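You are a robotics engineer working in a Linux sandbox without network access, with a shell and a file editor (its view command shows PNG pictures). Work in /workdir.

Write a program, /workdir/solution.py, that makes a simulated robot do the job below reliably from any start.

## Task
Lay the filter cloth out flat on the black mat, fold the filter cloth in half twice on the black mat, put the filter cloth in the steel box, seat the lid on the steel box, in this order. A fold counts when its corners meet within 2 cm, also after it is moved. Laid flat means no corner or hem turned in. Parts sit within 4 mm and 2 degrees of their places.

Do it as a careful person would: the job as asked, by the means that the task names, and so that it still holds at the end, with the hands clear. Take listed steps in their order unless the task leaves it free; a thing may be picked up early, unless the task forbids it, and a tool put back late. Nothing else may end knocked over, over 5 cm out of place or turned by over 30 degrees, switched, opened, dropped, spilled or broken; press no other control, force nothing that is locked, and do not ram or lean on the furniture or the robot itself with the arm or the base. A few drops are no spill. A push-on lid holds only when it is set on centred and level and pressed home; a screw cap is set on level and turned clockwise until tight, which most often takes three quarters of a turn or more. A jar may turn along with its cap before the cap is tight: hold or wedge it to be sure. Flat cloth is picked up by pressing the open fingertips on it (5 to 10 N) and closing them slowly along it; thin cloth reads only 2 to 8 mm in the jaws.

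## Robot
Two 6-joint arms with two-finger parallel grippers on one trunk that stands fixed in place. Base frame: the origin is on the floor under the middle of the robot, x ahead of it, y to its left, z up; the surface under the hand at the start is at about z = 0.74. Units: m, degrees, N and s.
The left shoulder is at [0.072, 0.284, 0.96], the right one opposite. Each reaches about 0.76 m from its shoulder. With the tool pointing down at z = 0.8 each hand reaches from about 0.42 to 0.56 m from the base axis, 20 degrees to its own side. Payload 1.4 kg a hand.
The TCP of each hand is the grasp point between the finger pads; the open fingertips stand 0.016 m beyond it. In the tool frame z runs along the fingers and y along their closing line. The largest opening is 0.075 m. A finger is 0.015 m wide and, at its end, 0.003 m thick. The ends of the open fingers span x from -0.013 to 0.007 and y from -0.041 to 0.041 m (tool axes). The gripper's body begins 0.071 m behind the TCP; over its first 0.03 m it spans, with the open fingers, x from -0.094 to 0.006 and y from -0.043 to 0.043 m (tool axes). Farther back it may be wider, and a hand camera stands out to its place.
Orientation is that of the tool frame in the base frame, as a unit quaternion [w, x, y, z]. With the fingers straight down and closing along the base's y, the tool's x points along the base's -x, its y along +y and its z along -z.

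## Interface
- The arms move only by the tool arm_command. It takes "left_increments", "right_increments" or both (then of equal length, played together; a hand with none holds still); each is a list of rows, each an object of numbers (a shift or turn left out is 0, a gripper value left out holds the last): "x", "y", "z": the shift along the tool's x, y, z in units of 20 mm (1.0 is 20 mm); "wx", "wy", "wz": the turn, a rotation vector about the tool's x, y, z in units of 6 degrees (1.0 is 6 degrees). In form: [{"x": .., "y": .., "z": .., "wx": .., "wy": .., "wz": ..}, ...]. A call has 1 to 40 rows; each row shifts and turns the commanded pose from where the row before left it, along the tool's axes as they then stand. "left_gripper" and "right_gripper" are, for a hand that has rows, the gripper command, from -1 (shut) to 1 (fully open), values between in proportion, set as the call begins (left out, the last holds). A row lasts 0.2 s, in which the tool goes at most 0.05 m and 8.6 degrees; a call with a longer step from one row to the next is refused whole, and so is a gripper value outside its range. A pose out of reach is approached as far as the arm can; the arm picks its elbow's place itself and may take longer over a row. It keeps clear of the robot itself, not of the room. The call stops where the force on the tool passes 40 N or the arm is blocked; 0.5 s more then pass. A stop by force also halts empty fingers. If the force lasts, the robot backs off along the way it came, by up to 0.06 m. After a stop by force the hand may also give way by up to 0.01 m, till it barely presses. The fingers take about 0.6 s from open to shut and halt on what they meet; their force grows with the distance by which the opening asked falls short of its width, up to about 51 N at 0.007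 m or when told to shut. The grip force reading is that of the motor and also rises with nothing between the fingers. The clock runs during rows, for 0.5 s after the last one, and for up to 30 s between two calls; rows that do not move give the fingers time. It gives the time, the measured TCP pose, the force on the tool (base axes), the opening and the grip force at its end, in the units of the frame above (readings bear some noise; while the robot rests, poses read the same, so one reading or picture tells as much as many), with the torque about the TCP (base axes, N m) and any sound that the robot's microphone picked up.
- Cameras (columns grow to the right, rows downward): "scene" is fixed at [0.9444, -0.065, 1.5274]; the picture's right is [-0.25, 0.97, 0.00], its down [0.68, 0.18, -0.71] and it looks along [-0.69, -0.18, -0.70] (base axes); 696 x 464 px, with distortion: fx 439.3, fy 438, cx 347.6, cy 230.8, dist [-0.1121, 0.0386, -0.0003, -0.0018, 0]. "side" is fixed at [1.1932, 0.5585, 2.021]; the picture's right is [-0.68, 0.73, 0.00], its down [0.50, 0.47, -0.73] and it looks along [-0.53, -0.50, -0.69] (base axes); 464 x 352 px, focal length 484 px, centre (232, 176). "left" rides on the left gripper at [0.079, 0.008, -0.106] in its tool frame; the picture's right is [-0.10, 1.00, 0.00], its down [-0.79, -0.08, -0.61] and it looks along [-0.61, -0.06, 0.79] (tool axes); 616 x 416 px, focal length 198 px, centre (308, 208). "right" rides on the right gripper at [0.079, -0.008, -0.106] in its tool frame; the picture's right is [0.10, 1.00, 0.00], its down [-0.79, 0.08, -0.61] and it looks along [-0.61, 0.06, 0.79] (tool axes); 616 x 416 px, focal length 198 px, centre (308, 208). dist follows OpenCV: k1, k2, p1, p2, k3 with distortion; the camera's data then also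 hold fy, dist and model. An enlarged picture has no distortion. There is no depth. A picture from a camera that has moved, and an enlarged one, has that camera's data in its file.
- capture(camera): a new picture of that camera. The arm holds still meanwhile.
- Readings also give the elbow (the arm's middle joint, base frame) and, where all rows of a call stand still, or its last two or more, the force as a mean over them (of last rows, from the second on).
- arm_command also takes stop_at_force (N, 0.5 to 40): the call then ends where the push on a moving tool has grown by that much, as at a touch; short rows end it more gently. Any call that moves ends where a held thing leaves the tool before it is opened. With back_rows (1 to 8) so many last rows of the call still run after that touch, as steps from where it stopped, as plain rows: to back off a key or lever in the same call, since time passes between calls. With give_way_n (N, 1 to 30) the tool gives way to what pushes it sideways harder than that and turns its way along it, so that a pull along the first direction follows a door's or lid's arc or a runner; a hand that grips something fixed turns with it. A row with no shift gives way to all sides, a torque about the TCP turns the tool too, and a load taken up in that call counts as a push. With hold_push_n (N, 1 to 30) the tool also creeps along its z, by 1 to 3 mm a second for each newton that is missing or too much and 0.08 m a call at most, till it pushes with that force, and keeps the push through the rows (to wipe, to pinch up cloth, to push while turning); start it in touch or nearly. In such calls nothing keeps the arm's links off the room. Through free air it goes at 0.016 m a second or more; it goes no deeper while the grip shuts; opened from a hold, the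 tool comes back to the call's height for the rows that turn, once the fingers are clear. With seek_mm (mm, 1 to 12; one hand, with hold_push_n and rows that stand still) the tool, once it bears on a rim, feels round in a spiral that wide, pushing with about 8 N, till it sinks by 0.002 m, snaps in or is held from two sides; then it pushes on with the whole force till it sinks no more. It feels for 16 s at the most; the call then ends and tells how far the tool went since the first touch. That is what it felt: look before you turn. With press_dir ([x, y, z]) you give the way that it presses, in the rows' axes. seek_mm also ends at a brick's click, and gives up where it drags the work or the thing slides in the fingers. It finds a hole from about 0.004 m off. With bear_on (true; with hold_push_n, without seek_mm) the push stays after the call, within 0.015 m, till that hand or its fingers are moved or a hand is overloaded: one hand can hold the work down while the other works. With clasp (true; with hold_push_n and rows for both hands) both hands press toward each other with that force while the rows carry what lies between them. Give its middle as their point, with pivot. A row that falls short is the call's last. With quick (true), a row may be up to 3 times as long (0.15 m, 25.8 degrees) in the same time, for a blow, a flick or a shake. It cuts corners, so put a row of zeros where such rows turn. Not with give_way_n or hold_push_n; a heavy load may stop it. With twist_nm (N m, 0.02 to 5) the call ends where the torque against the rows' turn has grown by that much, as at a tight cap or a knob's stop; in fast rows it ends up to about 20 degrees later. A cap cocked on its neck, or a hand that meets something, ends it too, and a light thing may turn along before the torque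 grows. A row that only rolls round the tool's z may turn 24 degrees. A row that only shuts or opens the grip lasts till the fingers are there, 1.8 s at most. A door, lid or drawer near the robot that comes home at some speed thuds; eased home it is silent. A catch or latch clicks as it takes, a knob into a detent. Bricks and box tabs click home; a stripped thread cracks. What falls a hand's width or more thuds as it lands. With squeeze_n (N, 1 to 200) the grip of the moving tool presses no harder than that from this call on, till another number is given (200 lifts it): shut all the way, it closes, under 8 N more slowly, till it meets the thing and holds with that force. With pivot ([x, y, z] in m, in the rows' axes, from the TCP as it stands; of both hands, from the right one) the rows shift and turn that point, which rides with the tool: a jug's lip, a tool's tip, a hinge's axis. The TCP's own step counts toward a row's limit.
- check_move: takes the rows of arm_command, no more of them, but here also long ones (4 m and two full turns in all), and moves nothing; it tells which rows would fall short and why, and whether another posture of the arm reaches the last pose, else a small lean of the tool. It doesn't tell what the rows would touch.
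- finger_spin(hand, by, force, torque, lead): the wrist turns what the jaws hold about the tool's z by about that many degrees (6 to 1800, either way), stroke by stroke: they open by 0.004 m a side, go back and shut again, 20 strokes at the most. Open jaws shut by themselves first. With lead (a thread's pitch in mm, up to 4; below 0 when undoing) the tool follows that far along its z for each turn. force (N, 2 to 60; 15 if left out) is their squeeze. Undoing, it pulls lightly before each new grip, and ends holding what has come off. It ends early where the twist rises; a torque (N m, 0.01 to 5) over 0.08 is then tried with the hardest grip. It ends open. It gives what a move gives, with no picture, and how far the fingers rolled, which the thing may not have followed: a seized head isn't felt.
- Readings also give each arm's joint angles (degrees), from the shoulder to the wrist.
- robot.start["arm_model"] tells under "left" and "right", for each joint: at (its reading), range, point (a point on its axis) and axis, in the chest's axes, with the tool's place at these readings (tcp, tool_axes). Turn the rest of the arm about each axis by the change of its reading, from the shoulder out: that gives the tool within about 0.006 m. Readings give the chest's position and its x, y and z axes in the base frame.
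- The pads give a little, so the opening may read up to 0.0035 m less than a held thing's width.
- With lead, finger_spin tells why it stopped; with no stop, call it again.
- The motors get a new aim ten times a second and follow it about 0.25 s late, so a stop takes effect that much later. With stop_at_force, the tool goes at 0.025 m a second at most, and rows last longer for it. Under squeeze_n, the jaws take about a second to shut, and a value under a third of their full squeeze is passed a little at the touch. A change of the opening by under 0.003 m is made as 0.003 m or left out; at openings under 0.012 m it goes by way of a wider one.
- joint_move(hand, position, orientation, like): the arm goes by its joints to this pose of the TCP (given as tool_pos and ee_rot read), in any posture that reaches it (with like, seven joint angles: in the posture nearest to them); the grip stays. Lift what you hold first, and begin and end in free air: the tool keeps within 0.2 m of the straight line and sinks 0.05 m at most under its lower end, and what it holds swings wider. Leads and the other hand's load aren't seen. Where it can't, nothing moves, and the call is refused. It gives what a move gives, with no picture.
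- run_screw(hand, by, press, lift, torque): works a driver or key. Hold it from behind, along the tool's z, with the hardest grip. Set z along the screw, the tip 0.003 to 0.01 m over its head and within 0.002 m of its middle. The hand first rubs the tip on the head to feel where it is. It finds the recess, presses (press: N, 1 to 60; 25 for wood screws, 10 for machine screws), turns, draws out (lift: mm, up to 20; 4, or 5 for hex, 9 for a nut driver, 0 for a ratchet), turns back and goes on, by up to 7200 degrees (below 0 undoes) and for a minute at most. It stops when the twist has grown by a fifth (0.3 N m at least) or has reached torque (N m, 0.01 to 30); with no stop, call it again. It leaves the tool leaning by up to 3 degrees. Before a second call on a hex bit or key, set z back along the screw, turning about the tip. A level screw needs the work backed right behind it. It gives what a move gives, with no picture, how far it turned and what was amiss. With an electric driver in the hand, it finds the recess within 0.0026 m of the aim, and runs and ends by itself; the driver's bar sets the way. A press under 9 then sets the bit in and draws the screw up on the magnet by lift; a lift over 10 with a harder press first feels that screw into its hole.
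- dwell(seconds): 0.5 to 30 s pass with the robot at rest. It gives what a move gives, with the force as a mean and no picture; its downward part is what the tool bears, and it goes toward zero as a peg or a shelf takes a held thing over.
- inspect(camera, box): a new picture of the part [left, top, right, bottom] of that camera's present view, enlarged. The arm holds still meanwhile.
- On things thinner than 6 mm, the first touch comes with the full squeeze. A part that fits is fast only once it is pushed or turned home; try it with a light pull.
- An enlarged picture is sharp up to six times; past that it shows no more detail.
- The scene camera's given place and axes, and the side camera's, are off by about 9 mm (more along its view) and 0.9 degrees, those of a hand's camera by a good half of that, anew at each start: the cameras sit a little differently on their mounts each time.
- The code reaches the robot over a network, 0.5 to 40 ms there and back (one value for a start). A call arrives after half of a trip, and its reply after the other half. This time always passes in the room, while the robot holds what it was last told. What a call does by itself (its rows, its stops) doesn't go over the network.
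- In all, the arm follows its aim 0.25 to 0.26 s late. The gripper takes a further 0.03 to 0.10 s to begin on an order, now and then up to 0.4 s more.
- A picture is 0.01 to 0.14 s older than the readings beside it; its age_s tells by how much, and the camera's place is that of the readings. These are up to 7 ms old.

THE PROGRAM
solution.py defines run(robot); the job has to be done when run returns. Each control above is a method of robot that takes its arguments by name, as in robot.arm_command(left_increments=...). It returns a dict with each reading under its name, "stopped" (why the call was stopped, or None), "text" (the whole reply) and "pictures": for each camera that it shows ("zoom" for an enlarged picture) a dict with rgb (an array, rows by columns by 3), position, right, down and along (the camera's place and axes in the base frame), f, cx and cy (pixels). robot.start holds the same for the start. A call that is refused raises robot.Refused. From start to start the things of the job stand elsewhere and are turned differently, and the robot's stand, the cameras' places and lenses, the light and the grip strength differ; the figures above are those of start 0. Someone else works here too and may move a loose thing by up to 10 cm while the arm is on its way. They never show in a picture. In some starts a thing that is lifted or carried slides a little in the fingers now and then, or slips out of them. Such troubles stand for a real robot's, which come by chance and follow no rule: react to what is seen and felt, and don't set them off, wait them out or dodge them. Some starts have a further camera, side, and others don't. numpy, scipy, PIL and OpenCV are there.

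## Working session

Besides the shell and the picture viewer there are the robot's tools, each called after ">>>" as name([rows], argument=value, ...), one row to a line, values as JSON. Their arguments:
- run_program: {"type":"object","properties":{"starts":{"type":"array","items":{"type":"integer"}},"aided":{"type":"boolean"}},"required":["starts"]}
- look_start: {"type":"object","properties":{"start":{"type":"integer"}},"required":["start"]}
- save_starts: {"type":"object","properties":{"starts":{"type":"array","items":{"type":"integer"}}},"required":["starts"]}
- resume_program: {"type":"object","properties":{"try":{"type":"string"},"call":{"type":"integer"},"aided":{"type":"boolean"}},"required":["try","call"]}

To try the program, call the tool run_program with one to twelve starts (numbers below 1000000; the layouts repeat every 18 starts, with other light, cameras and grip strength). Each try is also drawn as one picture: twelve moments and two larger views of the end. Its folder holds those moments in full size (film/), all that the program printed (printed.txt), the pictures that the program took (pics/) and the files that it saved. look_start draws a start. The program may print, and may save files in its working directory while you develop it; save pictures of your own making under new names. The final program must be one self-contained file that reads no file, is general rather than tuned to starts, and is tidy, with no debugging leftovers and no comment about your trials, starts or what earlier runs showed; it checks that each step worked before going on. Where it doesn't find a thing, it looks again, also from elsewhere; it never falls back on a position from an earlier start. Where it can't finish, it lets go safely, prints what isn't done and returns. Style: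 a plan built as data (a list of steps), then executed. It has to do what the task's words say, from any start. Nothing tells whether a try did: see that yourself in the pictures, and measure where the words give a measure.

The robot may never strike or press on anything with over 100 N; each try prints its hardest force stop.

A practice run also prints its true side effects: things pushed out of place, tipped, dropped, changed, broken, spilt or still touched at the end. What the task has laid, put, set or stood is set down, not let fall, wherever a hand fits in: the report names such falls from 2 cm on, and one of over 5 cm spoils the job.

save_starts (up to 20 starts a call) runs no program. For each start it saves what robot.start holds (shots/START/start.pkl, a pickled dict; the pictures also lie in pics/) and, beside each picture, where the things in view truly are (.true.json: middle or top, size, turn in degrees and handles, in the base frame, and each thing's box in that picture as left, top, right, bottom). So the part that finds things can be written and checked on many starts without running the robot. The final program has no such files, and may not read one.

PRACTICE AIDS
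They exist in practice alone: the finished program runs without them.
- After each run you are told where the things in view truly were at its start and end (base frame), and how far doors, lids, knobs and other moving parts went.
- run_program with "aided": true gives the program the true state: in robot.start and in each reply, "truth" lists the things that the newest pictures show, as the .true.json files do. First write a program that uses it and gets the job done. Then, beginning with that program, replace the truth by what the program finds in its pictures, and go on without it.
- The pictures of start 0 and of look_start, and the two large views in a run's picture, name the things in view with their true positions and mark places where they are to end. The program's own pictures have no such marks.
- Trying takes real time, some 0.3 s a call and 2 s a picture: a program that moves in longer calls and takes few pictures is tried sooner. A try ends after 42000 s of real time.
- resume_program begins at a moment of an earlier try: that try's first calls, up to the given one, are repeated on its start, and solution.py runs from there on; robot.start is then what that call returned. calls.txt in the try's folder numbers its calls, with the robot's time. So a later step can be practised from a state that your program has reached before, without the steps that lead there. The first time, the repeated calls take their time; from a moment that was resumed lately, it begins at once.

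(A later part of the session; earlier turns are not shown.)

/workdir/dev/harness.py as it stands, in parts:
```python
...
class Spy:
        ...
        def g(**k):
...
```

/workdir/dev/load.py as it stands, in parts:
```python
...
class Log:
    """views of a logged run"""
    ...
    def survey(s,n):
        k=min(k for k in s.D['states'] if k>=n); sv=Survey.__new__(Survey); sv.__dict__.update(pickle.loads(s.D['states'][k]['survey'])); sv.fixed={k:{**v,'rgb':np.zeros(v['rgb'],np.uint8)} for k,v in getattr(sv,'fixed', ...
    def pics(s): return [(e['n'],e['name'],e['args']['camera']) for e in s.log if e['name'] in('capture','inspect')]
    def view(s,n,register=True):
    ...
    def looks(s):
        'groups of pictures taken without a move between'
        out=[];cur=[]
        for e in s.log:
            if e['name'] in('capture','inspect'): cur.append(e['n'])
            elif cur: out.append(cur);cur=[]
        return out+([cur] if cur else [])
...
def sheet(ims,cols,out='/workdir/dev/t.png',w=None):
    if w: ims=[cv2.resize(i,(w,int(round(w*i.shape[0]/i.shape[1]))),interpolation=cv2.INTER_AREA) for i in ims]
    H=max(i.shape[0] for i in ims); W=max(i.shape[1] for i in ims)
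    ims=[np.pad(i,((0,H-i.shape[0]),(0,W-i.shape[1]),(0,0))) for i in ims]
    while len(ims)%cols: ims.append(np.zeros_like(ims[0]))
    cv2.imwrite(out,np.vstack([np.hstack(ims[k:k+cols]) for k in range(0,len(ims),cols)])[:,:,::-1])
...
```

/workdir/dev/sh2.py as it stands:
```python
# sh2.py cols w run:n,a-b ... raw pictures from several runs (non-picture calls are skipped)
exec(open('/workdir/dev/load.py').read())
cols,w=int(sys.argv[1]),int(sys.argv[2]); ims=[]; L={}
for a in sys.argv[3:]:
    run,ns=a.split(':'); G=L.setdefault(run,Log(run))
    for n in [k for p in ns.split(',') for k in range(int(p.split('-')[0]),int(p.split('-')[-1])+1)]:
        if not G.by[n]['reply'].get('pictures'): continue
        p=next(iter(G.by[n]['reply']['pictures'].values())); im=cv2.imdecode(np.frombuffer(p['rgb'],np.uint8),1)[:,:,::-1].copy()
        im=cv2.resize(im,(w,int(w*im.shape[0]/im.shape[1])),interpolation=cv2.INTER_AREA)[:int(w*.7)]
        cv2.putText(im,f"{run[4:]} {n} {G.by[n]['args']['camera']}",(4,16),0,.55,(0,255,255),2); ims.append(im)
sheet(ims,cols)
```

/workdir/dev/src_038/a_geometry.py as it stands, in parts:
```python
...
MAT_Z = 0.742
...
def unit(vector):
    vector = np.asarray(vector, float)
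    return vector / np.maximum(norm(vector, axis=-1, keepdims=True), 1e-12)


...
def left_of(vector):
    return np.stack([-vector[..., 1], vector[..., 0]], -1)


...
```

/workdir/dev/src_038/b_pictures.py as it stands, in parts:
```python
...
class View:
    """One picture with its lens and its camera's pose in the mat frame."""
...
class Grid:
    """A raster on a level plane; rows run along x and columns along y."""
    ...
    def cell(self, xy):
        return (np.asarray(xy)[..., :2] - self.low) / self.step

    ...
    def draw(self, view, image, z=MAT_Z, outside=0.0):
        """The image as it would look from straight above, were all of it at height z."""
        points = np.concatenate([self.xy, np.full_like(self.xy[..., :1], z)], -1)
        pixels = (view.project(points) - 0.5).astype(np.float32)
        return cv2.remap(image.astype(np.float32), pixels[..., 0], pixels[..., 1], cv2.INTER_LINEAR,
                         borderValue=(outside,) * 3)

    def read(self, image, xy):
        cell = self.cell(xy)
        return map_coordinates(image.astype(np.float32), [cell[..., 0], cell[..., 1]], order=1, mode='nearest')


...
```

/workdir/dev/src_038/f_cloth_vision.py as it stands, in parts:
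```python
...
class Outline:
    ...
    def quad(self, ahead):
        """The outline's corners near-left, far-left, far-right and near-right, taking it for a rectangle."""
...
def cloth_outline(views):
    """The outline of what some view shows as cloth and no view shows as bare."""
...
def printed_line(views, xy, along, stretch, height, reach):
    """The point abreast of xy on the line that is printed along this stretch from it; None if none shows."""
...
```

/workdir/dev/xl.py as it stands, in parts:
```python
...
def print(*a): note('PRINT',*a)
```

```bash
cd /workdir && grep -n "snap end" -A3 runs/038_start117/notes.txt | head; python3 - <<'E'
exec(open('/workdir/dev/load.py').read())
G=Log('038_start117'); print([p for p in G.pics() if 300<p[0]<352])
E
sed -n 80,140p dev/harness.py; cat dev/xs.py | head -60
```

```text
131:[340 367s]   snap end pic337 [[-215, -24, 26], [-213, -24, 26], [-226, -49, 3], [-222, -49, 13]] D [2, 11, 29, 30, 36, 36] tips [-216, 95, 20] [-216, -24, 24] w [27, 23]
132-[349 375s] == area 0.0265 open 0.270 top 0.759 [[-252, -21, 7], [-236, -16, 15], [-226, -49, 3], [-223, -49, 11]] D [9, 19, 36, 37, 38, 41]
133-[349 375s] shape [166, 175] fill 1.047
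134-[349 375s] shape [166, 175] fill 0.523
[(308, 'capture', 'left'), (309, 'capture', 'right'), (310, 'inspect', 'scene'), (311, 'inspect', 'side'), (312, 'inspect', 'scene'), (313, 'inspect', 'side'), (315, 'capture', 'left'), (316, 'capture', 'right'), (323, 'inspect', 'left'), (324, 'inspect', 'right'), (327, 'inspect', 'left'), (328, 'inspect', 'right'), (330, 'inspect', 'left'), (331, 'inspect', 'right'), (333, 'capture', 'right'), (337, 'inspect', 'scene'), (338, 'inspect', 'side'), (339, 'capture', 'left'), (340, 'capture', 'right'), (344, 'capture', 'left'), (345, 'capture', 'right'), (346, 'inspect', 'scene'), (347, 'inspect', 'side'), (348, 'inspect', 'scene'), (349, 'inspect', 'side'), (351, 'capture', 'left')]
    note('  ', tag, *out)
def run(robot):
    spy, rig, resumed = dev_rig(robot); SPY[:] = [spy]
    try: experiment(spy, rig, resumed)
    except Exception:
        import traceback; note(traceback.format_exc())
    spy.save()
REC=[]; RNG=[np.random.default_rng(0)]
def stage_fold(tag,scoops):
    rig=SPY[0].rig; snap(rig,tag,np.mean([s.hand.tip for s in scoops],0)*[1,1,0]+[0,0,MAT_Z+.03],.2,[s.hand for s in scoops])
def vary(s,**k):
    for a,v in k.items(): setattr(s,a,v[RNG[0].integers(len(v))] if isinstance(v,tuple) else v)
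    s.aim_at(s.xy); return s
def stage_scoop(tag,scoops):
    spy=SPY[0]
    for s in scoops:
        if isinstance(s,LinePinch): continue
        if tag=='down':
            s.rec=dict(kind=getattr(s,'name',type(s).__name__),hand=s.hand.name,**{k:getattr(s,k) for k in 'xy bisector inward layers opening step lead slide press narrowest tilt facing swing middle pinch'.split()}); REC.append(s.rec); spy.extra=REC
        d=s.rec[tag]=dict(pose=s.hand.pose(),w=s.hand.width,F=s.hand.force.copy(),q=s.hand.q.copy(),n=spy.n)
        if tag!='ready' and (s.layers>1 or tag!='shut'):
            spy.inspect(camera=s.hand.name,box=[218,120,398,242]); d['pic']=spy.n
            if spy.truth: d['C']=to_mat(spy,fresh_truth('filter cloth')['own_corners'])
            if tag in('held','high') and 'C' in d:
                t,A=d['pose']; k=np.argsort(norm(d['C']-t,axis=1))[:s.layers]; r=s.rec
                note(f"   {tag} {r['kind']} {s.hand.name[0]} sw{np.degrees(s.swing):.0f} op{s.opening*1e3:.0f} st{s.step*1e3:.1f} ld{s.lead*1e3:.0f} sl{s.slide} | w{s.hand.width*1e4:.0f} z{(t[2]-MAT_Z)*1e3:.0f} pinch {(s.pinch-s.xy)@s.inward*1e3:.0f} tool",(d['C'][k]-t)@A)
def caught(s):
    d=s.rec.get('high') or s.rec['held']; t,A=d['pose']; k=np.argsort(norm(d['C']-t,axis=1))[:s.layers]; L=(d['C'][k]-t)@A
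    return (d['C'][k][:,2]>t[2]-.006).all() and (np.abs(L[:,1])<.007).all()
def undo(rig,scoops):
    home={s:s.pinch-((s.pinch-s.xy)@s.inward-.015)*s.inward for s in scoops}
    rig.line({s.hand:[s.pose(.004,home[s],1)] for s in scoops},speed=.06)
    rig.grip({s.hand:.016 for s in scoops})
    rig.line({s.hand:[s.pose(.005,home[s]-.024*s.inward),s.pose(.04,home[s]-.024*s.inward)] for s in scoops},speed=.08)
```

```bash
cd /workdir && python3 dev/sh2.py 3 616 038_start117:339,340,337,344-347 038_start120:308,309
```

```text
(no output)
```

View /workdir/dev/t.png

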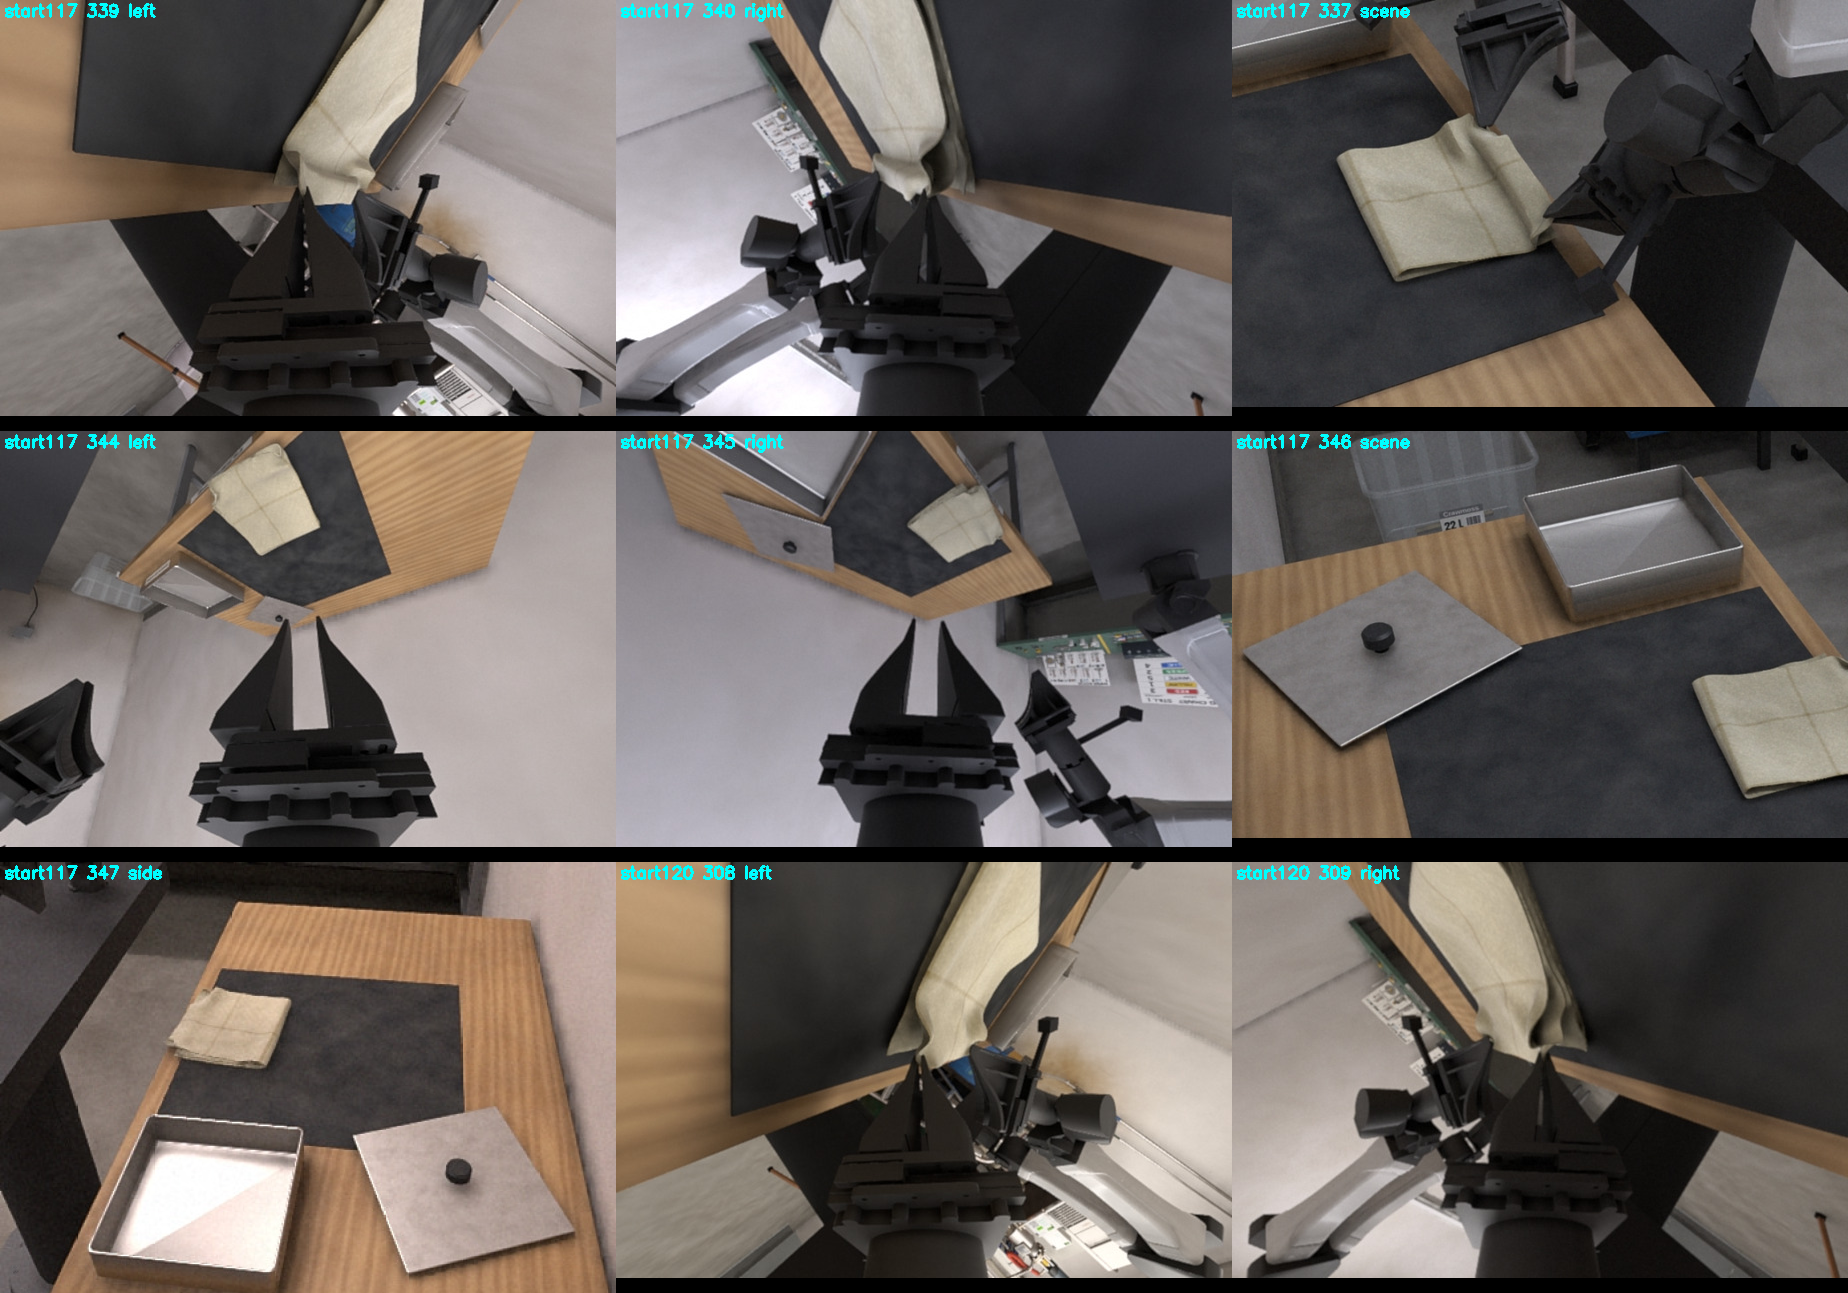

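```bash
cd /workdir && python3 dev/an60.py $(ls runs | grep -E '^03[78]') 2>/dev/null | grep -E ' F1 |##' | cut -c1-140; for r in $(ls runs | grep -E '^03[78]'); do awk '/#### fold the cloth in half again/{p=1} /#### (put|spread|lay)/{p=0} p&&/held Scoop/{print FILENAME, $0}' runs/$r/notes.txt | cut -c6-200; done | sed 's/.notes.txt//; s/sw0 op40 st2.4 ld8 sl0.85 |//'
```

```text
## 037_start100 flat z [ 7  1  1 12] nbS hem -1 dD 2  [1, -1] 
  187 219s  F1  == area   top-bottom (ahead,out,z) near [6 9 0] far [ 6 -5  0] z [1 1 1 1] 
  224 253s  F1  == area   top-bottom (ahead,out,z) near [4 3 1] far [ 4 -4  0] z [1 2 1 1] 
## 037_start102 flat z [6 7 1 1] nbS hem -1 dD 14  [-25, -1] 
  260 292s  F1  == area   top-bottom (ahead,out,z) near [10  5  6] far [ 5 -1  0] z [3 9 9 9] 
  297 328s  F1  == area   top-bottom (ahead,out,z) near [9 5 6] far [ 5 -1  0] z [3 9 9 9] 
## 037_start103 flat z [1 1 1 1] nbW hem 1 dD 6  [-6, -1] 
  163 185s  F1  == area   top-bottom (ahead,out,z) near [ 5 11  1] far [-4 -3  2] z [1 2 3 1] 
  170 187s  F1  == area   top-bottom (ahead,out,z) near [ 5 11  1] far [-4 -3  2] z [1 2 3 1] 
## 037_start107 flat z [ 5 20  1  9] nbS hem -1 dD 9  [-43, -1] 
  279 312s  F1  == area   top-bottom (ahead,out,z) near [ 9 -3 21] far [13  5  6] z [ 1 22 24 18] 
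  316 352s  F1  == area   top-bottom (ahead,out,z) near [ 8 -4 22] far [13  5  6] z [ 1 23 24 18] 
## 037_start116 flat z [ 7  4 10  1] nbW hem 1 dD 12  [-69, -1] 
  327 321s  F1  == area   top-bottom (ahead,out,z) near [-2  9  4] far [-3 -8 11] z [ 8 12 12  1] 
  334 323s  F1  == area   top-bottom (ahead,out,z) near [-2  9  4] far [-3 -8 11] z [ 8 12 12  1] 
## 037_start95 flat z [8 5 2 1] nbS hem 1 dD 12  [11, 1] 
  259 320s  F1  == area   top-bottom (ahead,out,z) near [10  3  4] far [ 8 -4  6] z [3 7 7 1] 
  296 354s  F1  == area   top-bottom (ahead,out,z) near [8 4 4] far [ 8 -4  6] z [3 7 7 1] 
## 037_start97 flat z [1 6 4 1] nbS hem -1 dD 2  [-12, -1] 
  330 377s  F1  == area   top-bottom (ahead,out,z) near [9 7 5] far [12  0  3] z [ 4  9 14 11] 
  367 412s  F1  == area   top-bottom (ahead,out,z) near [9 7 6] far [12  0  3] z [ 3  9 14 11] 
## 037_start98 flat z [5 1 4 1] nbW hem 1 dD 16  [-23, -1] 
  165 198s  F1  == area   top-bottom (ahead,out,z) near [-5 12  0] far [-3 -3  6] z [11 11 10  4] 
  172 200s  F1  == area   top-bottom (ahead,out,z) near [-5 12  0] far [-3 -3  6] z [11 11 10  4] 
## 038_start111 flat z [ 6 13  1  1] nbW hem 1 dD 3  [-8, -1] 
  287 329s  F1  snap pres top-bottom (ahead,out,z) near [2 6 9] far [-2  0  2] z [ 6 15  3  1] 
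  302 343s  F1  == area   top-bottom (ahead,out,z) near [-3 -6  9] far [-5 -1  2] z [ 6 15  3  1] 
## 038_start112 flat z [ 9  1  2 17] nbS hem 1 dD 8  [-5, 1] 
  206 234s  F1  snap pres top-bottom (ahead,out,z) near [6 5 3] far [ 5 -8  3] z [1 4 4 1] 
  220 247s  F1  == area   top-bottom (ahead,out,z) near [ 3 -4  3] far [ 2 -7  5] z [1 4 6 1] 
## 038_start113 flat z [ 1  1 11  3] nbW hem -1 dD 15  [15, 1] 
  183 222s  F1  snap pres top-bottom (ahead,out,z) near [1 6 1] far [-3 -7  9] z [ 1  2 14  5] 
  197 235s  F1  == area   top-bottom (ahead,out,z) near [-4 -7  0] far [-9 -6  8] z [ 2  2 13  5] 
## 038_start115 flat z [8 8 8 1] nbW hem -1 dD -0  [19, 1] 
  200 228s  F1  snap pres top-bottom (ahead,out,z) near [-3  8  6] far [-5 11  4] z [ 5 11 11  7] 
  214 240s  F1  == area   top-bottom (ahead,out,z) near [-9 -5  8] far [-10  12   3] z [ 5 13 10  7] 
## 038_start117 flat z [ 1 11  1  3] nbS hem -1 dD 2  [-18, -1] 
  299 324s  F1  snap pres top-bottom (ahead,out,z) near [ 4  6 10] far [ 3 -3  1] z [ 3 13  2  1] 
  313 337s  F1  == area   top-bottom (ahead,out,z) near [-2 -6 10] far [-2 -2  2] z [ 2 12  3  1] 
## 038_start120 flat z [1 4 1 7] nbW hem -1 dD 8  [42, 1] 
  272 299s  F1  snap pres top-bottom (ahead,out,z) near [-1  5  2] far [-17 -15   2] z [3 5 3 1] 
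  285 310s  F1  == area   top-bottom (ahead,out,z) near [-6 -3 -1] far [-18 -15   2] z [6 5 3 1] 
## 038_start122 flat z [ 3 16 10  1] nbW hem 1 dD -1  [-65, -1] 
  295 298s  F1  snap pres top-bottom (ahead,out,z) near [ 1 -7 15] far [-12   3  10] z [ 1 16 11  1] 
  309 311s  F1  == area   top-bottom (ahead,out,z) near [ -2 -18  15] far [-16   5  10] z [ 1 16 11  1] 
## 038_start124 flat z [3 8 1 5] nbS hem 1 dD 1  [-6, 1] 
  211 245s  F1  snap pres top-bottom (ahead,out,z) near [11  7  5] far [ 2 -2  2] z [ 7 12  3  1] 
  225 257s  F1  == area   top-bottom (ahead,out,z) near [ 7 -2  4] far [-1  0  2] z [ 8 12  3  1] 
037_start100 [263 297s]    held Scoop l  w24 z11 pinch 33 tool [[-53, -82, 39], [-48, -95, 47]]
037_start100 [264 297s]    held Scoop r  w31 z7 pinch 37 tool [[-5, -2, -7], [10, -2, -9]]
037_start102 [311 344s]    held Scoop l  w20 z8 pinch 30 tool [[-58, -80, 35], [-54, -92, 41]]
037_start102 [312 344s]    held Scoop r  w25 z12 pinch 44 tool [[2, -4, -6], [-12, -3, -3]]
037_start103 [188 207s]    held Scoop l  w25 z13 pinch 42 tool [[0, 3, -14], [-6, 2, -24]]
037_start103 [189 207s]    held Scoop r  w23 z19 pinch 28 tool [[-48, 88, 42], [-55, 91, 33]]
037_start107 [330 368s]    held Scoop l  w24 z9 pinch 30 tool [[-56, -80, 25], [-57, -83, 25]]
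037_start107 [331 368s]    held Scoop r  w27 z19 pinch 37 tool [[-6, -1, -5], [-3, -1, -8]]
037_start116 [348 339s]    held Scoop l  w32 z12 pinch 43 tool [[7, 4, 3], [3, 4, -10]]
037_start116 [349 339s]    held Scoop r  w20 z17 pinch 28 tool [[-34, 90, 57], [-43, 94, 48]]
037_start95 [312 373s]    held Scoop l  w24 z10 pinch 45 tool [[-1, 3, -9], [17, 4, -4]]
037_start95 [313 373s]    held Scoop r  w23 z11 pinch 29 tool [[-48, 86, 39], [-39, 97, 51]]
037_start97 [381 430s]    held Scoop l  w24 z12 pinch 34 tool [[-67, -77, 27], [-59, -83, 37]]
037_start97 [382 430s]    held Scoop r  w24 z20 pinch 39 tool [[7, -4, -11], [-6, -3, -14]]
037_start98 [186 216s]    held Scoop l  w25 z16 pinch 36 tool [[8, 0, -3], [-5, 0, -12]]
037_start98 [187 216s]    held Scoop r  w19 z12 pinch 27 tool [[-55, 90, 37], [-44, 94, 48]]
038_start111 [316 360s]    held Scoop l  w27 z17 pinch 28 tool [[9, 4, -3], [11, 4, 1]]
038_start111 [317 360s]    held Scoop r  w23 z11 pinch 34 tool [[-50, 79, 61], [-54, 80, 57]]
038_start112 [236 264s]    held Scoop l  w29 z10 pinch 33 tool [[6, 2, 1], [-6, 1, -15]]
038_start112 [237 264s]    held Scoop r  w24 z9 pinch 30 tool [[-47, 91, 56], [-60, 93, 43]]
038_start113 [213 252s]    held Scoop l  w23 z18 pinch 29 tool [[-54, -91, 53], [-66, -97, 39]]
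038_start113 [214 252s]    held Scoop r  w23 z9 pinch 32 tool [[3, 1, -9], [-5, 1, -26]]
038_start115 [228 258s]    held Scoop l  w25 z10 pinch 30 tool [[-59, -66, 42], [-58, -81, 47]]
038_start115 [229 258s]    held Scoop r  w23 z14 pinch 35 tool [[7, -4, -6], [20, -6, -15]]
038_start117 [330 358s]    held Scoop l  w27 z10 pinch 41 tool [[-56, -74, 55], [-55, -75, 58]]
038_start117 [331 358s]    held Scoop r  w27 z10 pinch 33 tool [[5, -3, 2], [8, -4, 2]]
038_start120 [299 328s]    held Scoop l  w28 z11 pinch 34 tool [[-48, -84, 55], [-48, -85, 54]]
038_start120 [300 328s]    held Scoop r  w25 z10 pinch 31 tool [[10, -5, 1], [11, -5, -1]]
038_start122 [326 332s]    held Scoop l  w17 z23 pinch 28 tool [[11, 4, -18], [14, 21, 12]]
038_start122 [327 332s]    held Scoop r  w6 z19 pinch 27 tool [[-59, 55, 76], [-65, 76, 50]]
038_start122 [347 352s]    held Scoop l sw0 op40 st3.4 ld8 sl0.85 | w22 z31 pinch 27 tool [[8, 3, -4], [9, 3, -18]]
038_start122 [348 352s]    held Scoop r sw0 op40 st3.4 ld8 sl0.85 | w25 z23 pinch 23 tool [[-60, 65, 55], [-67, 76, 51]]
038_start124 [240 275s]    held Scoop l  w23 z11 pinch 27 tool [[5, 4, -6], [-9, 3, -11]]
038_start124 [241 275s]    held Scoop r  w21 z12 pinch 30 tool [[-67, 79, 51], [-58, 85, 62]]
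```

```bash
cd /workdir && cat src/b_pictures.py | sed -n 1,110p; cat dev/an90.py
```

```text
# ---------------------------------------------------------------- pictures

WOOD_TINT = np.array([0.225, 0.33])
CLOTH_TINT = np.array([0.06, 0.18])
GRIPPER_TINT = np.array([0.035, 0.035])
GRIPPER_OUTLINE = np.array([[-0.36, -0.22], [-0.86, 0.40], [-0.62, 0.85], [-0.45, 1.1], [0.45, 1.1],
                            [0.62, 0.85], [0.86, 0.40], [0.36, -0.22]])


class View:
    """One picture with its lens and its camera's pose in the mat frame."""

    def __init__(self, camera, data):
        self.camera, self.rgb = camera, data['rgb']
        self.focal = np.array([data['f'], data.get('fy', data['f'])])
        self.centre = np.array([data['cx'], data['cy']])
        self.lens = np.array(data.get('dist', np.zeros(5)), float)
        self.read_place = np.array(data['position'], float)
        self.read_axes = Rotation.from_matrix(np.column_stack([data['right'], data['down'], data['along']])).as_matrix()
        self.place, self.axes = self.read_place, self.read_axes
        self.white = np.zeros(2)
        self.q, self.hidden = None, np.zeros(self.rgb.shape[:2], bool)
        self.logs = np.log(cv2.GaussianBlur(self.rgb.astype(np.float32), (0, 0), 0.8) + 4)

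    def project(self, points, pose=None):
        place, axes = pose or (self.place, self.axes)
        local = (np.asarray(points, float) - place) @ axes
        flat = local[..., :2] / np.maximum(local[..., 2:], 1e-3)
        if self.lens.any():
            k1, k2, p1, p2, k3 = self.lens
            x, y = flat[..., 0], flat[..., 1]
            r2 = np.minimum(x * x + y * y, 2.0)
            gain = 1 + k1 * r2 + k2 * r2 ** 2 + k3 * r2 ** 3
            flat = np.stack([x * gain + 2 * p1 * x * y + p2 * (r2 + 2 * x * x),
                             y * gain + p1 * (r2 + 2 * y * y) + 2 * p2 * x * y], -1)
        return flat * self.focal + self.centre

    def rays(self, pixels):
        pixels = np.asarray(pixels, float)
        flat = (pixels - self.centre) / self.focal
        if self.lens.any():
            flat = cv2.undistortPoints(flat.reshape(-1, 1, 2), np.eye(3), self.lens).reshape(flat.shape)
        return unit(np.concatenate([flat, np.ones_like(flat[..., :1])], -1) @ self.axes.T)

    def on_plane(self, pixels, z=MAT_Z):
        rays = self.rays(pixels)
        return self.place + rays * (z - self.place[2]) / np.minimum(rays[..., 2:], -1e-3)

    def inside(self, pixels, margin=1):
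        height, width = self.rgb.shape[:2]
        return ((pixels > margin) & (pixels < np.array([width, height]) - margin)).all(-1)

    def sample(self, image, pixels):
        return map_coordinates(image, [pixels[..., 1] - 0.5, pixels[..., 0] - 0.5], order=1, mode='nearest')

    def tint(self):
        """Log colour ratios red/green and green/blue, free of the camera's colour cast."""
        return self.logs[..., :2] - self.logs[..., 1:] - self.white.astype(np.float32)

    def wood(self):
        tint = self.tint()
        return (tint[..., 0] > 0.145) & (tint[..., 1] > 0.22) & (tint[..., 0] < 0.36) & (tint[..., 1] < 0.5)

    def grey(self):
        return (np.abs(self.tint() - 0.015) < 0.085).all(-1)

    def clear_of_gripper(self):
        """False where a hand camera may see its own gripper."""
        mask = np.ones(self.rgb.shape[:2], np.uint8)
        if self.q is not None:
            cv2.fillPoly(mask, [np.int32(GRIPPER_OUTLINE * self.focal + self.centre)], 0)
        return mask > 0


class Grid:
    """A raster on a level plane; rows run along x and columns along y."""

    def __init__(self, low, high, step):
        self.low, self.step = np.array(low, float), step
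        self.xy = np.stack(np.meshgrid(*[np.arange(a, b, step) for a, b in zip(low, high)], indexing='ij'), -1)

    def cell(self, xy):
        return (np.asarray(xy)[..., :2] - self.low) / self.step

    def place(self, cell):
        return self.low + np.asarray(cell) * self.step

    def draw(self, view, image, z=MAT_Z, outside=0.0):
        """The image as it would look from straight above, were all of it at height z."""
        points = np.concatenate([self.xy, np.full_like(self.xy[..., :1], z)], -1)
        pixels = (view.project(points) - 0.5).astype(np.float32)
        return cv2.remap(image.astype(np.float32), pixels[..., 0], pixels[..., 1], cv2.INTER_LINEAR,
                         borderValue=(outside,) * 3)

    def read(self, image, xy):
        cell = self.cell(xy)
        return map_coordinates(image.astype(np.float32), [cell[..., 0], cell[..., 1]], order=1, mode='nearest')


def find_mat(view):
    """The mat's middle and turn in the base frame, and the camera's colour cast."""
    grid = Grid((-0.5, -1.2), (1.4, 1.0), 0.01)
    tints = grid.draw(view, view.tint(), outside=-9)[45:135, 50:180].reshape(-1, 2)
    counts, a, b = np.histogram2d(*tints.T, bins=30, range=[[0.05, 0.45], [0.15, 0.55]])
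    i, j = np.unravel_index(cv2.GaussianBlur(counts, (0, 0), 1).argmax(), counts.shape)
    view.white = view.white + np.array([a[i:i + 2].mean(), b[j:j + 2].mean()]) - WOOD_TINT
    wood = view.wood()
    dark = view.grey() & (view.logs[..., 1] < np.median(view.logs[..., 1][wood]) - 0.4)
# run:n ... the outline at the look that ends at call n
exec(open('/workdir/dev/load.py').read())
def note(*a): pass
ims=[]
for a in sys.argv[1:]:
    run,ns=a.split(':'); G=Log(run)
    for n in map(int,ns.split(',')):
        L=next(l for l in G.looks() if l[0]<=n<=l[-1]); caps=[k for k in L[:2]]; ins=[k for k in L if G.by[k]['name']=='inspect']
        nf=len(G.survey(n).fixed); ks=caps+ins[nf:2*nf]
        V=[G.view(k) for k in ks]; o=cloth_outline(V); C=G.corners(L)
        for v in (V[0],V[2]):
            im=top(v,o,C,low=(-.22,-.24),high=(.26,.26)); cv2.putText(im,f'{run[9:]} {n} {v.camera}',(4,16),0,.55,(0,255,255),2); ims.append(im)
sheet(ims,4,w=400)
```

```bash
cd /workdir && cat > dev/an94.py <<'E'
# collect looks before and after F2 into a pickle of views
exec(open('/workdir/dev/load.py').read())
def note(*a): pass
import re
S=[]
for f in sorted(sum((glob.glob(f'/workdir/runs/{p}*/notes.txt') for p in sys.argv[1:]),[])):
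    run=f.split('/')[3]; order=None; end=False; last=None
    for l in open(f):
        m=re.search(r' limp .* hem (-?1)',l)
        if m:
            side=int(m[1]); near=F[:,0]<F[:,0].mean(); bottom=(F[:,1]-F[:,1].mean())*side<0
            order=[int(np.flatnonzero((near==a)&(bottom==b))[0]) for a,b in((1,1),(1,0),(0,0),(0,1))]
        if 'snap end' in l: end=True
        m=re.search(r'^\[(\d+) .*== area.*?(\[\[.*?\]\])',l)
        if m:
            C=np.array(eval(m[2]),float)
            if end and order: S.append((run,last,int(m[1]),side,F[order]/1e3,C[order]/1e3))
            end=False; F=C; last=int(m[1])
out=[]
for run,a,b,side,F,C in S:
    try: G=Log(run)
    except Exception as e: print(run,e); continue
    def views(n):
        L=next(l for l in G.looks() if l[0]<=n<=l[-1]); ins=[k for k in L if G.by[k]['name']=='inspect']
        nf=len(G.survey(n).fixed); V=[G.view(k) for k in L[:2]+ins[nf:2*nf]]
        return V
    out.append((run,side,F,C,[v.__dict__ for v in views(a)],[v.__dict__ for v in views(b)])); print(run,a,b)
for o in out:
    for V in o[4:]:
        for d in V: d.pop('logs')
pickle.dump(out,open('/workdir/dev/f2views.pkl','wb'))
E
time python3 dev/an94.py 036 037 038; ls -la dev/f2views.pkl; df -h /workdir | tail -1
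```

```text
036_start76 318 357
036_start80 346 379
036_start84 269 302
036_start88 257 289
037_start100 244 282
037_start102 297 329
037_start103 170 208
037_start107 316 349
037_start116 334 367
037_start95 296 331
037_start97 367 400
037_start98 172 205
038_start111 302 335
038_start112 220 255
038_start113 197 232
038_start115 214 247
038_start117 313 349
038_start120 285 318
038_start122 309 366
038_start124 225 259
-rw-r--r-- 1 agent agent 159738948 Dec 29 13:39 dev/f2views.pkl
/dev/vda        252G  9.9G   72G  13% /
real	0m8.559s
user	0m7.661s
sys	0m0.901s
```

```bash
cd /workdir && cat > dev/f2l.py <<'E'
exec(open('/workdir/dev/load.py').read())
def note(*a): pass
def mk(d):
    v=View.__new__(View); v.__dict__.update(d); v.logs=np.log(cv2.GaussianBlur(v.rgb.astype(np.float32),(0,0),.8)+4); return v
DATA=[(r,s,F,C,[mk(d) for d in A],[mk(d) for d in B]) for r,s,F,C,A,B in pickle.load(open('/workdir/dev/f2views.pkl','rb'))]
E
cat > dev/an95.py <<'E'
exec(open('/workdir/dev/f2l.py').read())
ims=[]
for r,s,F,C,A,B in [DATA[int(k)] for k in sys.argv[1:]]:
    m=F[:2,:2].mean(0)+[.08,-s*.08]; g=Grid(m-.12,m+.12,.0008)
    for v in (B+[B[0]])[:4]:
        im=np.ascontiguousarray(g.draw(v,v.rgb,MAT_Z+.008).astype(np.uint8))
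        for p,c in zip(C,((255,0,0),(255,128,0),(0,0,255),(0,255,255))): cv2.circle(im,tuple(int(k) for k in g.cell(p)[::-1]),3,c,1)
        cv2.putText(im,f'{r[9:]} {v.camera}',(4,290),0,.5,(0,255,255),1); ims.append(im)
sheet(ims,8)
E
python3 dev/an95.py 4 7 9 12 13 14 16 19
```

```text
(no output)
```

View /workdir/dev/t.png

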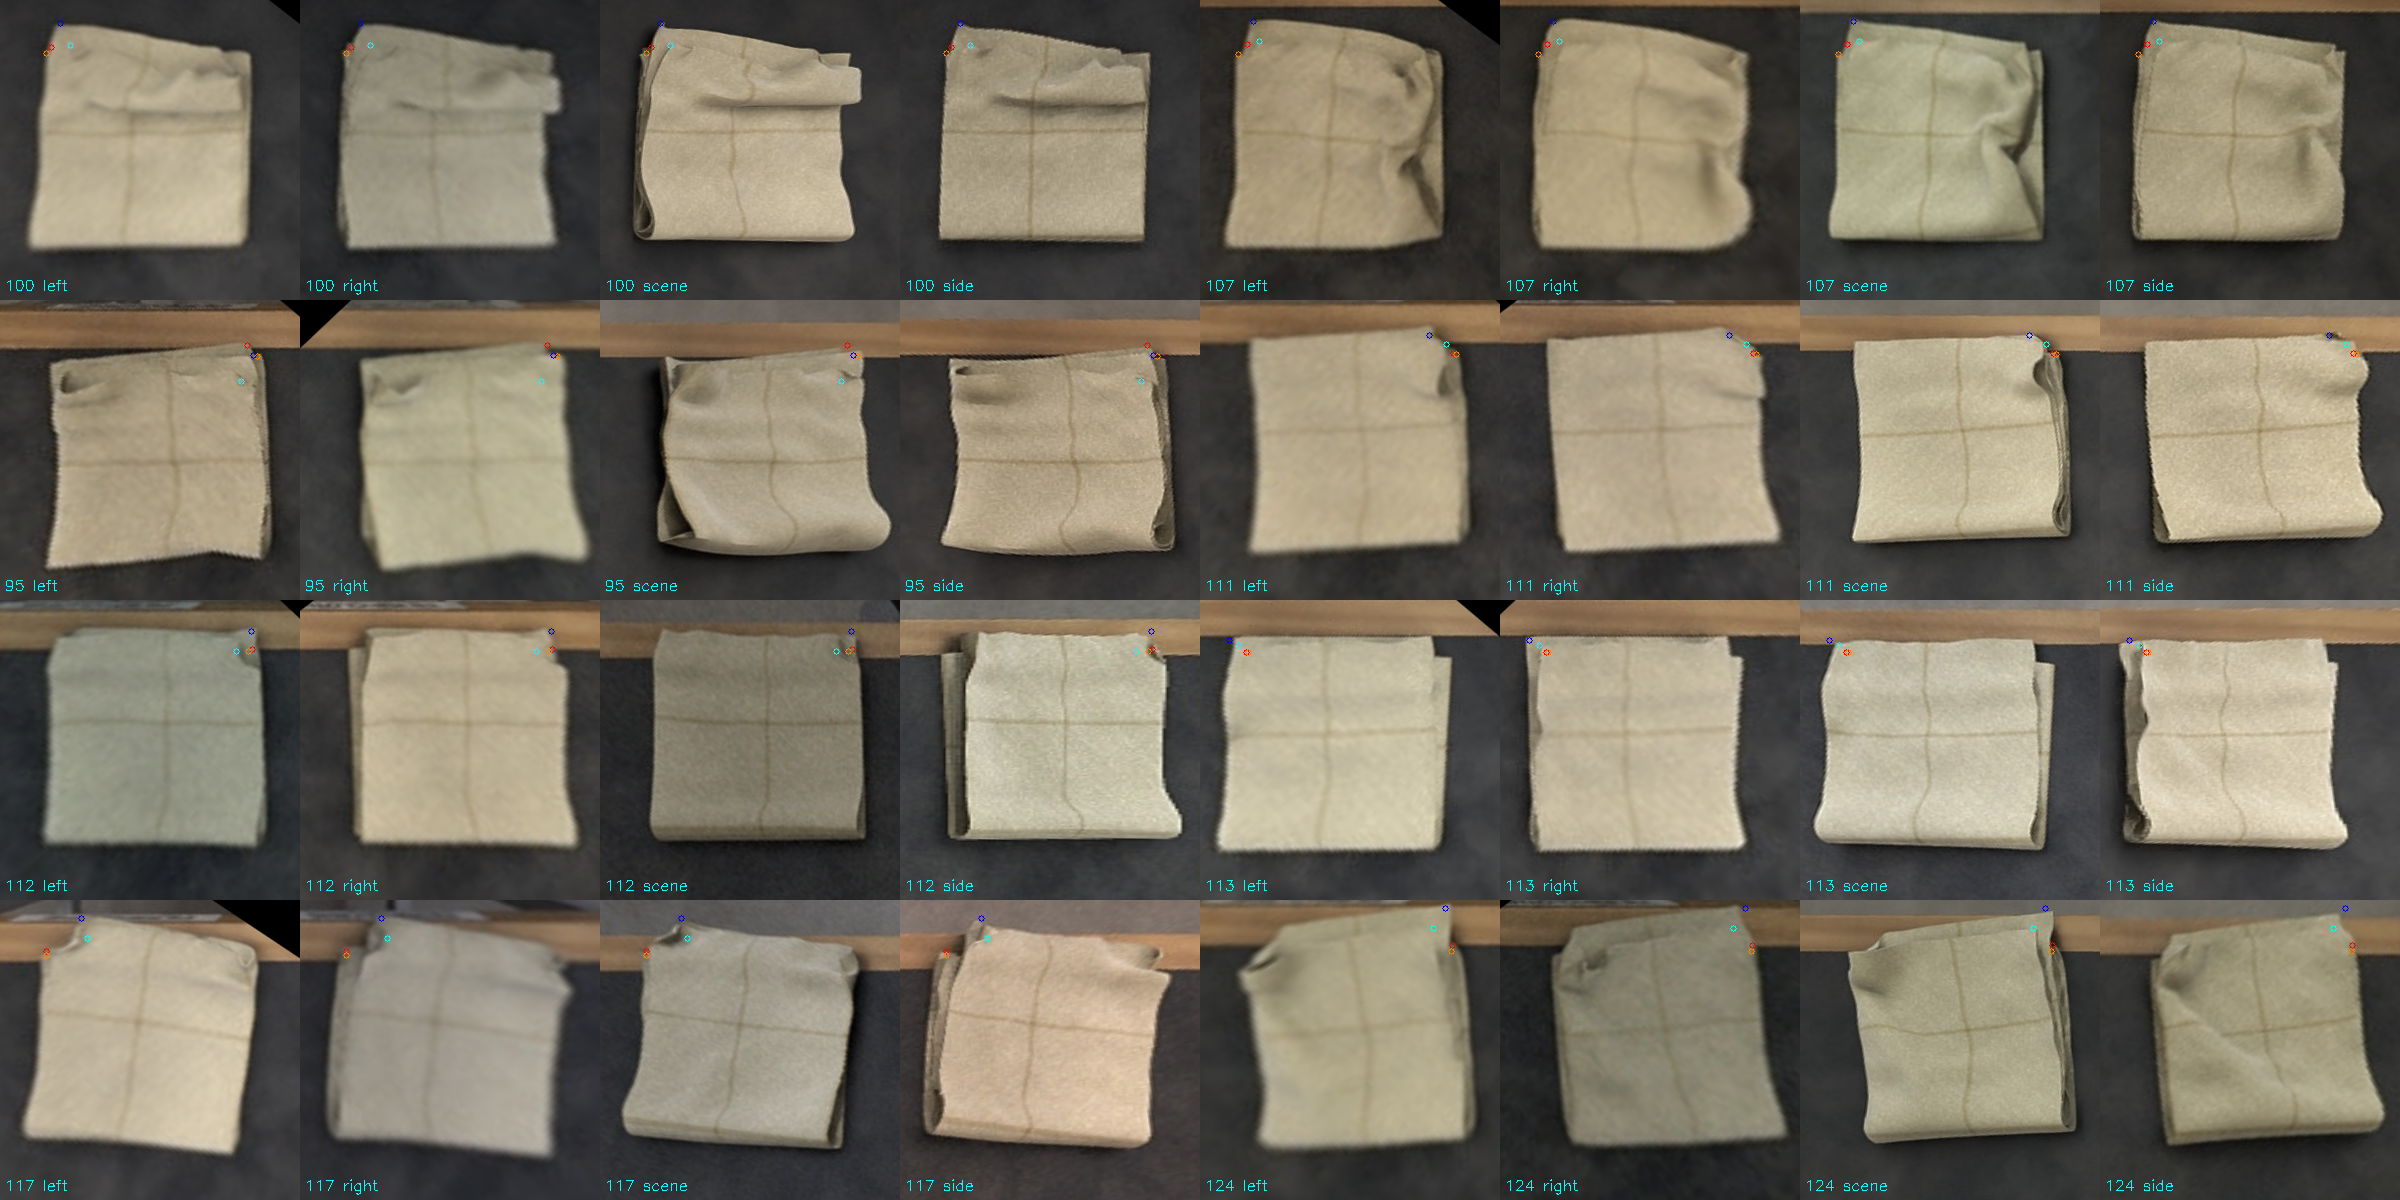

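```bash
cd /workdir && cat > dev/an96.py <<'E'
exec(open('/workdir/dev/f2l.py').read())
def marks(V,corner,back,out,h,reach,st=(.015,.05)):
    a=printed_line(V,corner-.07*out,-back,st,h,reach); b=printed_line(V,corner-.07*back,-out,st,h,reach)
    return np.array([np.nan if b is None else (b-corner)@-back-.07,np.nan if a is None else (a-corner)@out+.07])
R=[]
for r,s,F,C,A,B in DATA:
    ahead=np.array([1.,0]); q=cloth_outline(A).quad(ahead); c=q[0 if s>0 else 3]
    ahead=unit(q[1].xy+q[2].xy-q[0].xy-q[3].xy); out=s*left_of(ahead); S=np.array([ahead,out])
    m0=marks(A,c.xy,-ahead,out,.003,.02); m1=marks(B,c.xy,-ahead,out,.01,.035)
    per=np.array([marks([v],c.xy,-ahead,out,.01,.035) for v in B])
    T=(C[:,:2]-C[:2,:2].mean(0))@S.T
    e=m1-m0; t=T[2:].mean(0); fb=T[3]-T[1]; R.append(np.r_[e,m1,t,fb])
    I=lambda x:np.round(x*1e3).tolist()
    print(r[9:],'m0',I(m0),'m1',I(m1),'e',I(e),'| far-near',I(t),'FB-NT',I(fb),'per',I(per.T), 'corner',I((c.xy-F[:2,:2].mean(0))@S.T))
R=np.array(R)*1e3
for n,a,b in(('e-t',0,4),('m1-t',2,4),('e-fb',0,6),('m1-fb',2,6)): print(n,np.nanmean(R[:,a:a+2]-R[:,b:b+2],0),np.nanstd(R[:,a:a+2]-R[:,b:b+2],0))
print(R[:,4:6].std(0))
E
python3 dev/an96.py | sed 's/\.0//g'
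```

```text
76 m0 [7, -1] m1 [-0, -3] e [-7, -2] | far-near [-6, 6] FB-NT [-1, 3] per [[-2, -1, 1, 1], [-2, -4, -0, -5]] corner [-2, 7]
80 m0 [6, 2] m1 [1, 11] e [-5, 8] | far-near [-4, 1] FB-NT [2, -3] per [[-0, -2, 2, 3], [9, 12, 15, 8]] corner [-2, -1]
84 m0 [9, -4] m1 [13, -2] e [4, 2] | far-near [-3, 5] FB-NT [2, 4] per [[12, 12, 13, 14], [-3, -2, 1, -5]] corner [-6, 8]
88 m0 [10, -4] m1 [21, 5] e [11, 9] | far-near [3, 9] FB-NT [5, 1] per [[23, 22, 20, 18], [7, 4, 8, 4]] corner [-6, 6]
100 m0 [2, 1] m1 [-4, -2] e [-6, -3] | far-near [-13, -13] FB-NT [-7, -19] per [[-3, -4, -4, -4], [nan, -2, -4, 6]] corner [-1, -4]
102 m0 [5, 0] m1 [13, 1] e [8, 1] | far-near [2, 1] FB-NT [3, -3] per [[nan, 12, 14, 13], [-1, 2, -2, 4]] corner [-1, 2]
103 m0 [10, -2] m1 [14, 6] e [4, 9] | far-near [3, 9] FB-NT [5, 1] per [[13, 13, 15, 15], [7, 6, 4, 9]] corner [-3, 3]
107 m0 [5, 3] m1 [0, 1] e [-4, -3] | far-near [-15, -11] FB-NT [-11, -17] per [[-0, -1, 1, 1], [2, nan, 1, -1]] corner [-4, 1]
116 m0 [5, 5] m1 [9, 3] e [4, -2] | far-near [9, -3] FB-NT [10, -11] per [[9, nan, 9, 9], [3, 3, 6, 1]] corner [-4, 0]
95 m0 [12, 5] m1 [27, 6] e [15, 1] | far-near [14, -4] FB-NT [20, -13] per [[25, nan, 28, 27], [7, 5, 3, 7]] corner [-7, -1]
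97 m0 [12, 2] m1 [18, -1] e [6, -3] | far-near [5, 1] FB-NT [7, -5] per [[17, 17, 19, 19], [-1, -1, -2, -3]] corner [-2, 6]
98 m0 [-4, 1] m1 [9, -1] e [13, -1] | far-near [3, 3] FB-NT [11, -1] per [[9, 7, 11, 9], [-1, nan, 0, -2]] corner [1, 8]
111 m0 [1, -1] m1 [-5, -6] e [-6, -6] | far-near [-11, -13] FB-NT [-8, -8] per [[-6, -5, -4, -4], [-5, -7, -4, -8]] corner [-5, 2]
112 m0 [6, -4] m1 [-10, -0] e [-17, 4] | far-near [-7, -6] FB-NT [0, -10] per [[-11, -10, -9, -10], [1, -1, 2, -5]] corner [-1, 3]
113 m0 [4, -4] m1 [2, 6] e [-2, 9] | far-near [-8, 11] FB-NT [-6, 7] per [[1, 0, 4, 3], [4, 7, 5, 8]] corner [-6, 3]
115 m0 [0, -1] m1 [-4, -1] e [-4, -0] | far-near [-4, -6] FB-NT [-5, -8] per [[-5, -5, -2, -2], [-2, 1, -4, 1]] corner [-2, 0]
117 m0 [2, -8] m1 [-17, -10] e [-19, -2] | far-near [-21, -30] FB-NT [-14, -32] per [[-19, -19, -16, -16], [-10, nan, -13, -4]] corner [-2, 4]
120 m0 [4, -5] m1 [-5, -1] e [-9, 3] | far-near [-3, -5] FB-NT [-2, -7] per [[-6, -7, -4, -5], [-2, nan, -1, -1]] corner [-1, 4]
122 m0 [1, -13] m1 [-1, -2] e [-2, 11] | far-near [-5, 3] FB-NT [-4, 4] per [[-1, -2, -0, -1], [-1, -3, -0, -5]] corner [-2, 11]
124 m0 [4, -7] m1 [-9, -11] e [-13, -4] | far-near [-25, -9] FB-NT [-20, -13] per [[-11, -13, -8, -9], [-9, -12, -8, -13]] corner [-4, 6]
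e-t [2.753 4.163] [5.559 7.52 ]
m1-t [7.765 2.538] [6.169 7.476]
e-fb [-0.789  872] [5.754 7.642]
m1-fb [4.223 6.447] [6.44  8.471]
[9.404 9.411]
```

```bash
cd /workdir && grep -h "TIP" runs/038_start113/notes.txt | tail -4; grep -h "TIP" runs/038_start112/notes.txt | head -4;  python3 dev/sh2.py 4 460 038_start113:141-144 038_start112:150-170
```

```text
[125 154s]    TIP 122 4 [-200, 173] [710, -704] own 1 in -0.1 z 1.0 blunt 2.1 [3, 1, 1, 2]
[129 154s]    TIP 126 4 [123, 188] [-636, -772] own 0 in 4.0 z 3.0 blunt 7.5 [5, 1, 0, 2]
[133 154s]    TIP 130 4 [123, -135] [-711, 704] own 3 in 2.7 z 11.0 blunt 10.5 [0, 1, 1, 8]
[137 154s]    TIP 134 4 [-205, -140] [777, 630] own 2 in 2.1 z 1.0 blunt 3.7 [4, 17, 5, 1]
[115 142s]    TIP 112 4 [-192, 198] [640, -768] own 1 in 6.8 z 9.0 blunt 11.4 [4, -1, 4, 3]
[119 142s]    TIP 116 4 [129, 175] [-751, -660] own 2 in -2.6 z 2.0 blunt 0.9 [1, 7, 2, 8]
[123 142s]    TIP 120 4 [110, -140] [-675, 738] own 3 in 11.0 z 17.0 blunt 12.7 [0, 1, 6, 8]
[127 142s]    TIP 124 4 [-211, -118] [774, 633] own 0 in -2.4 z 9.0 blunt 5.6 [3, 6, 2, 1]
```

```bash
cd /workdir && python3 dev/sh2.py 4 480 038_start113:122-125 038_start112:112-115
```

```text
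(no output)
```

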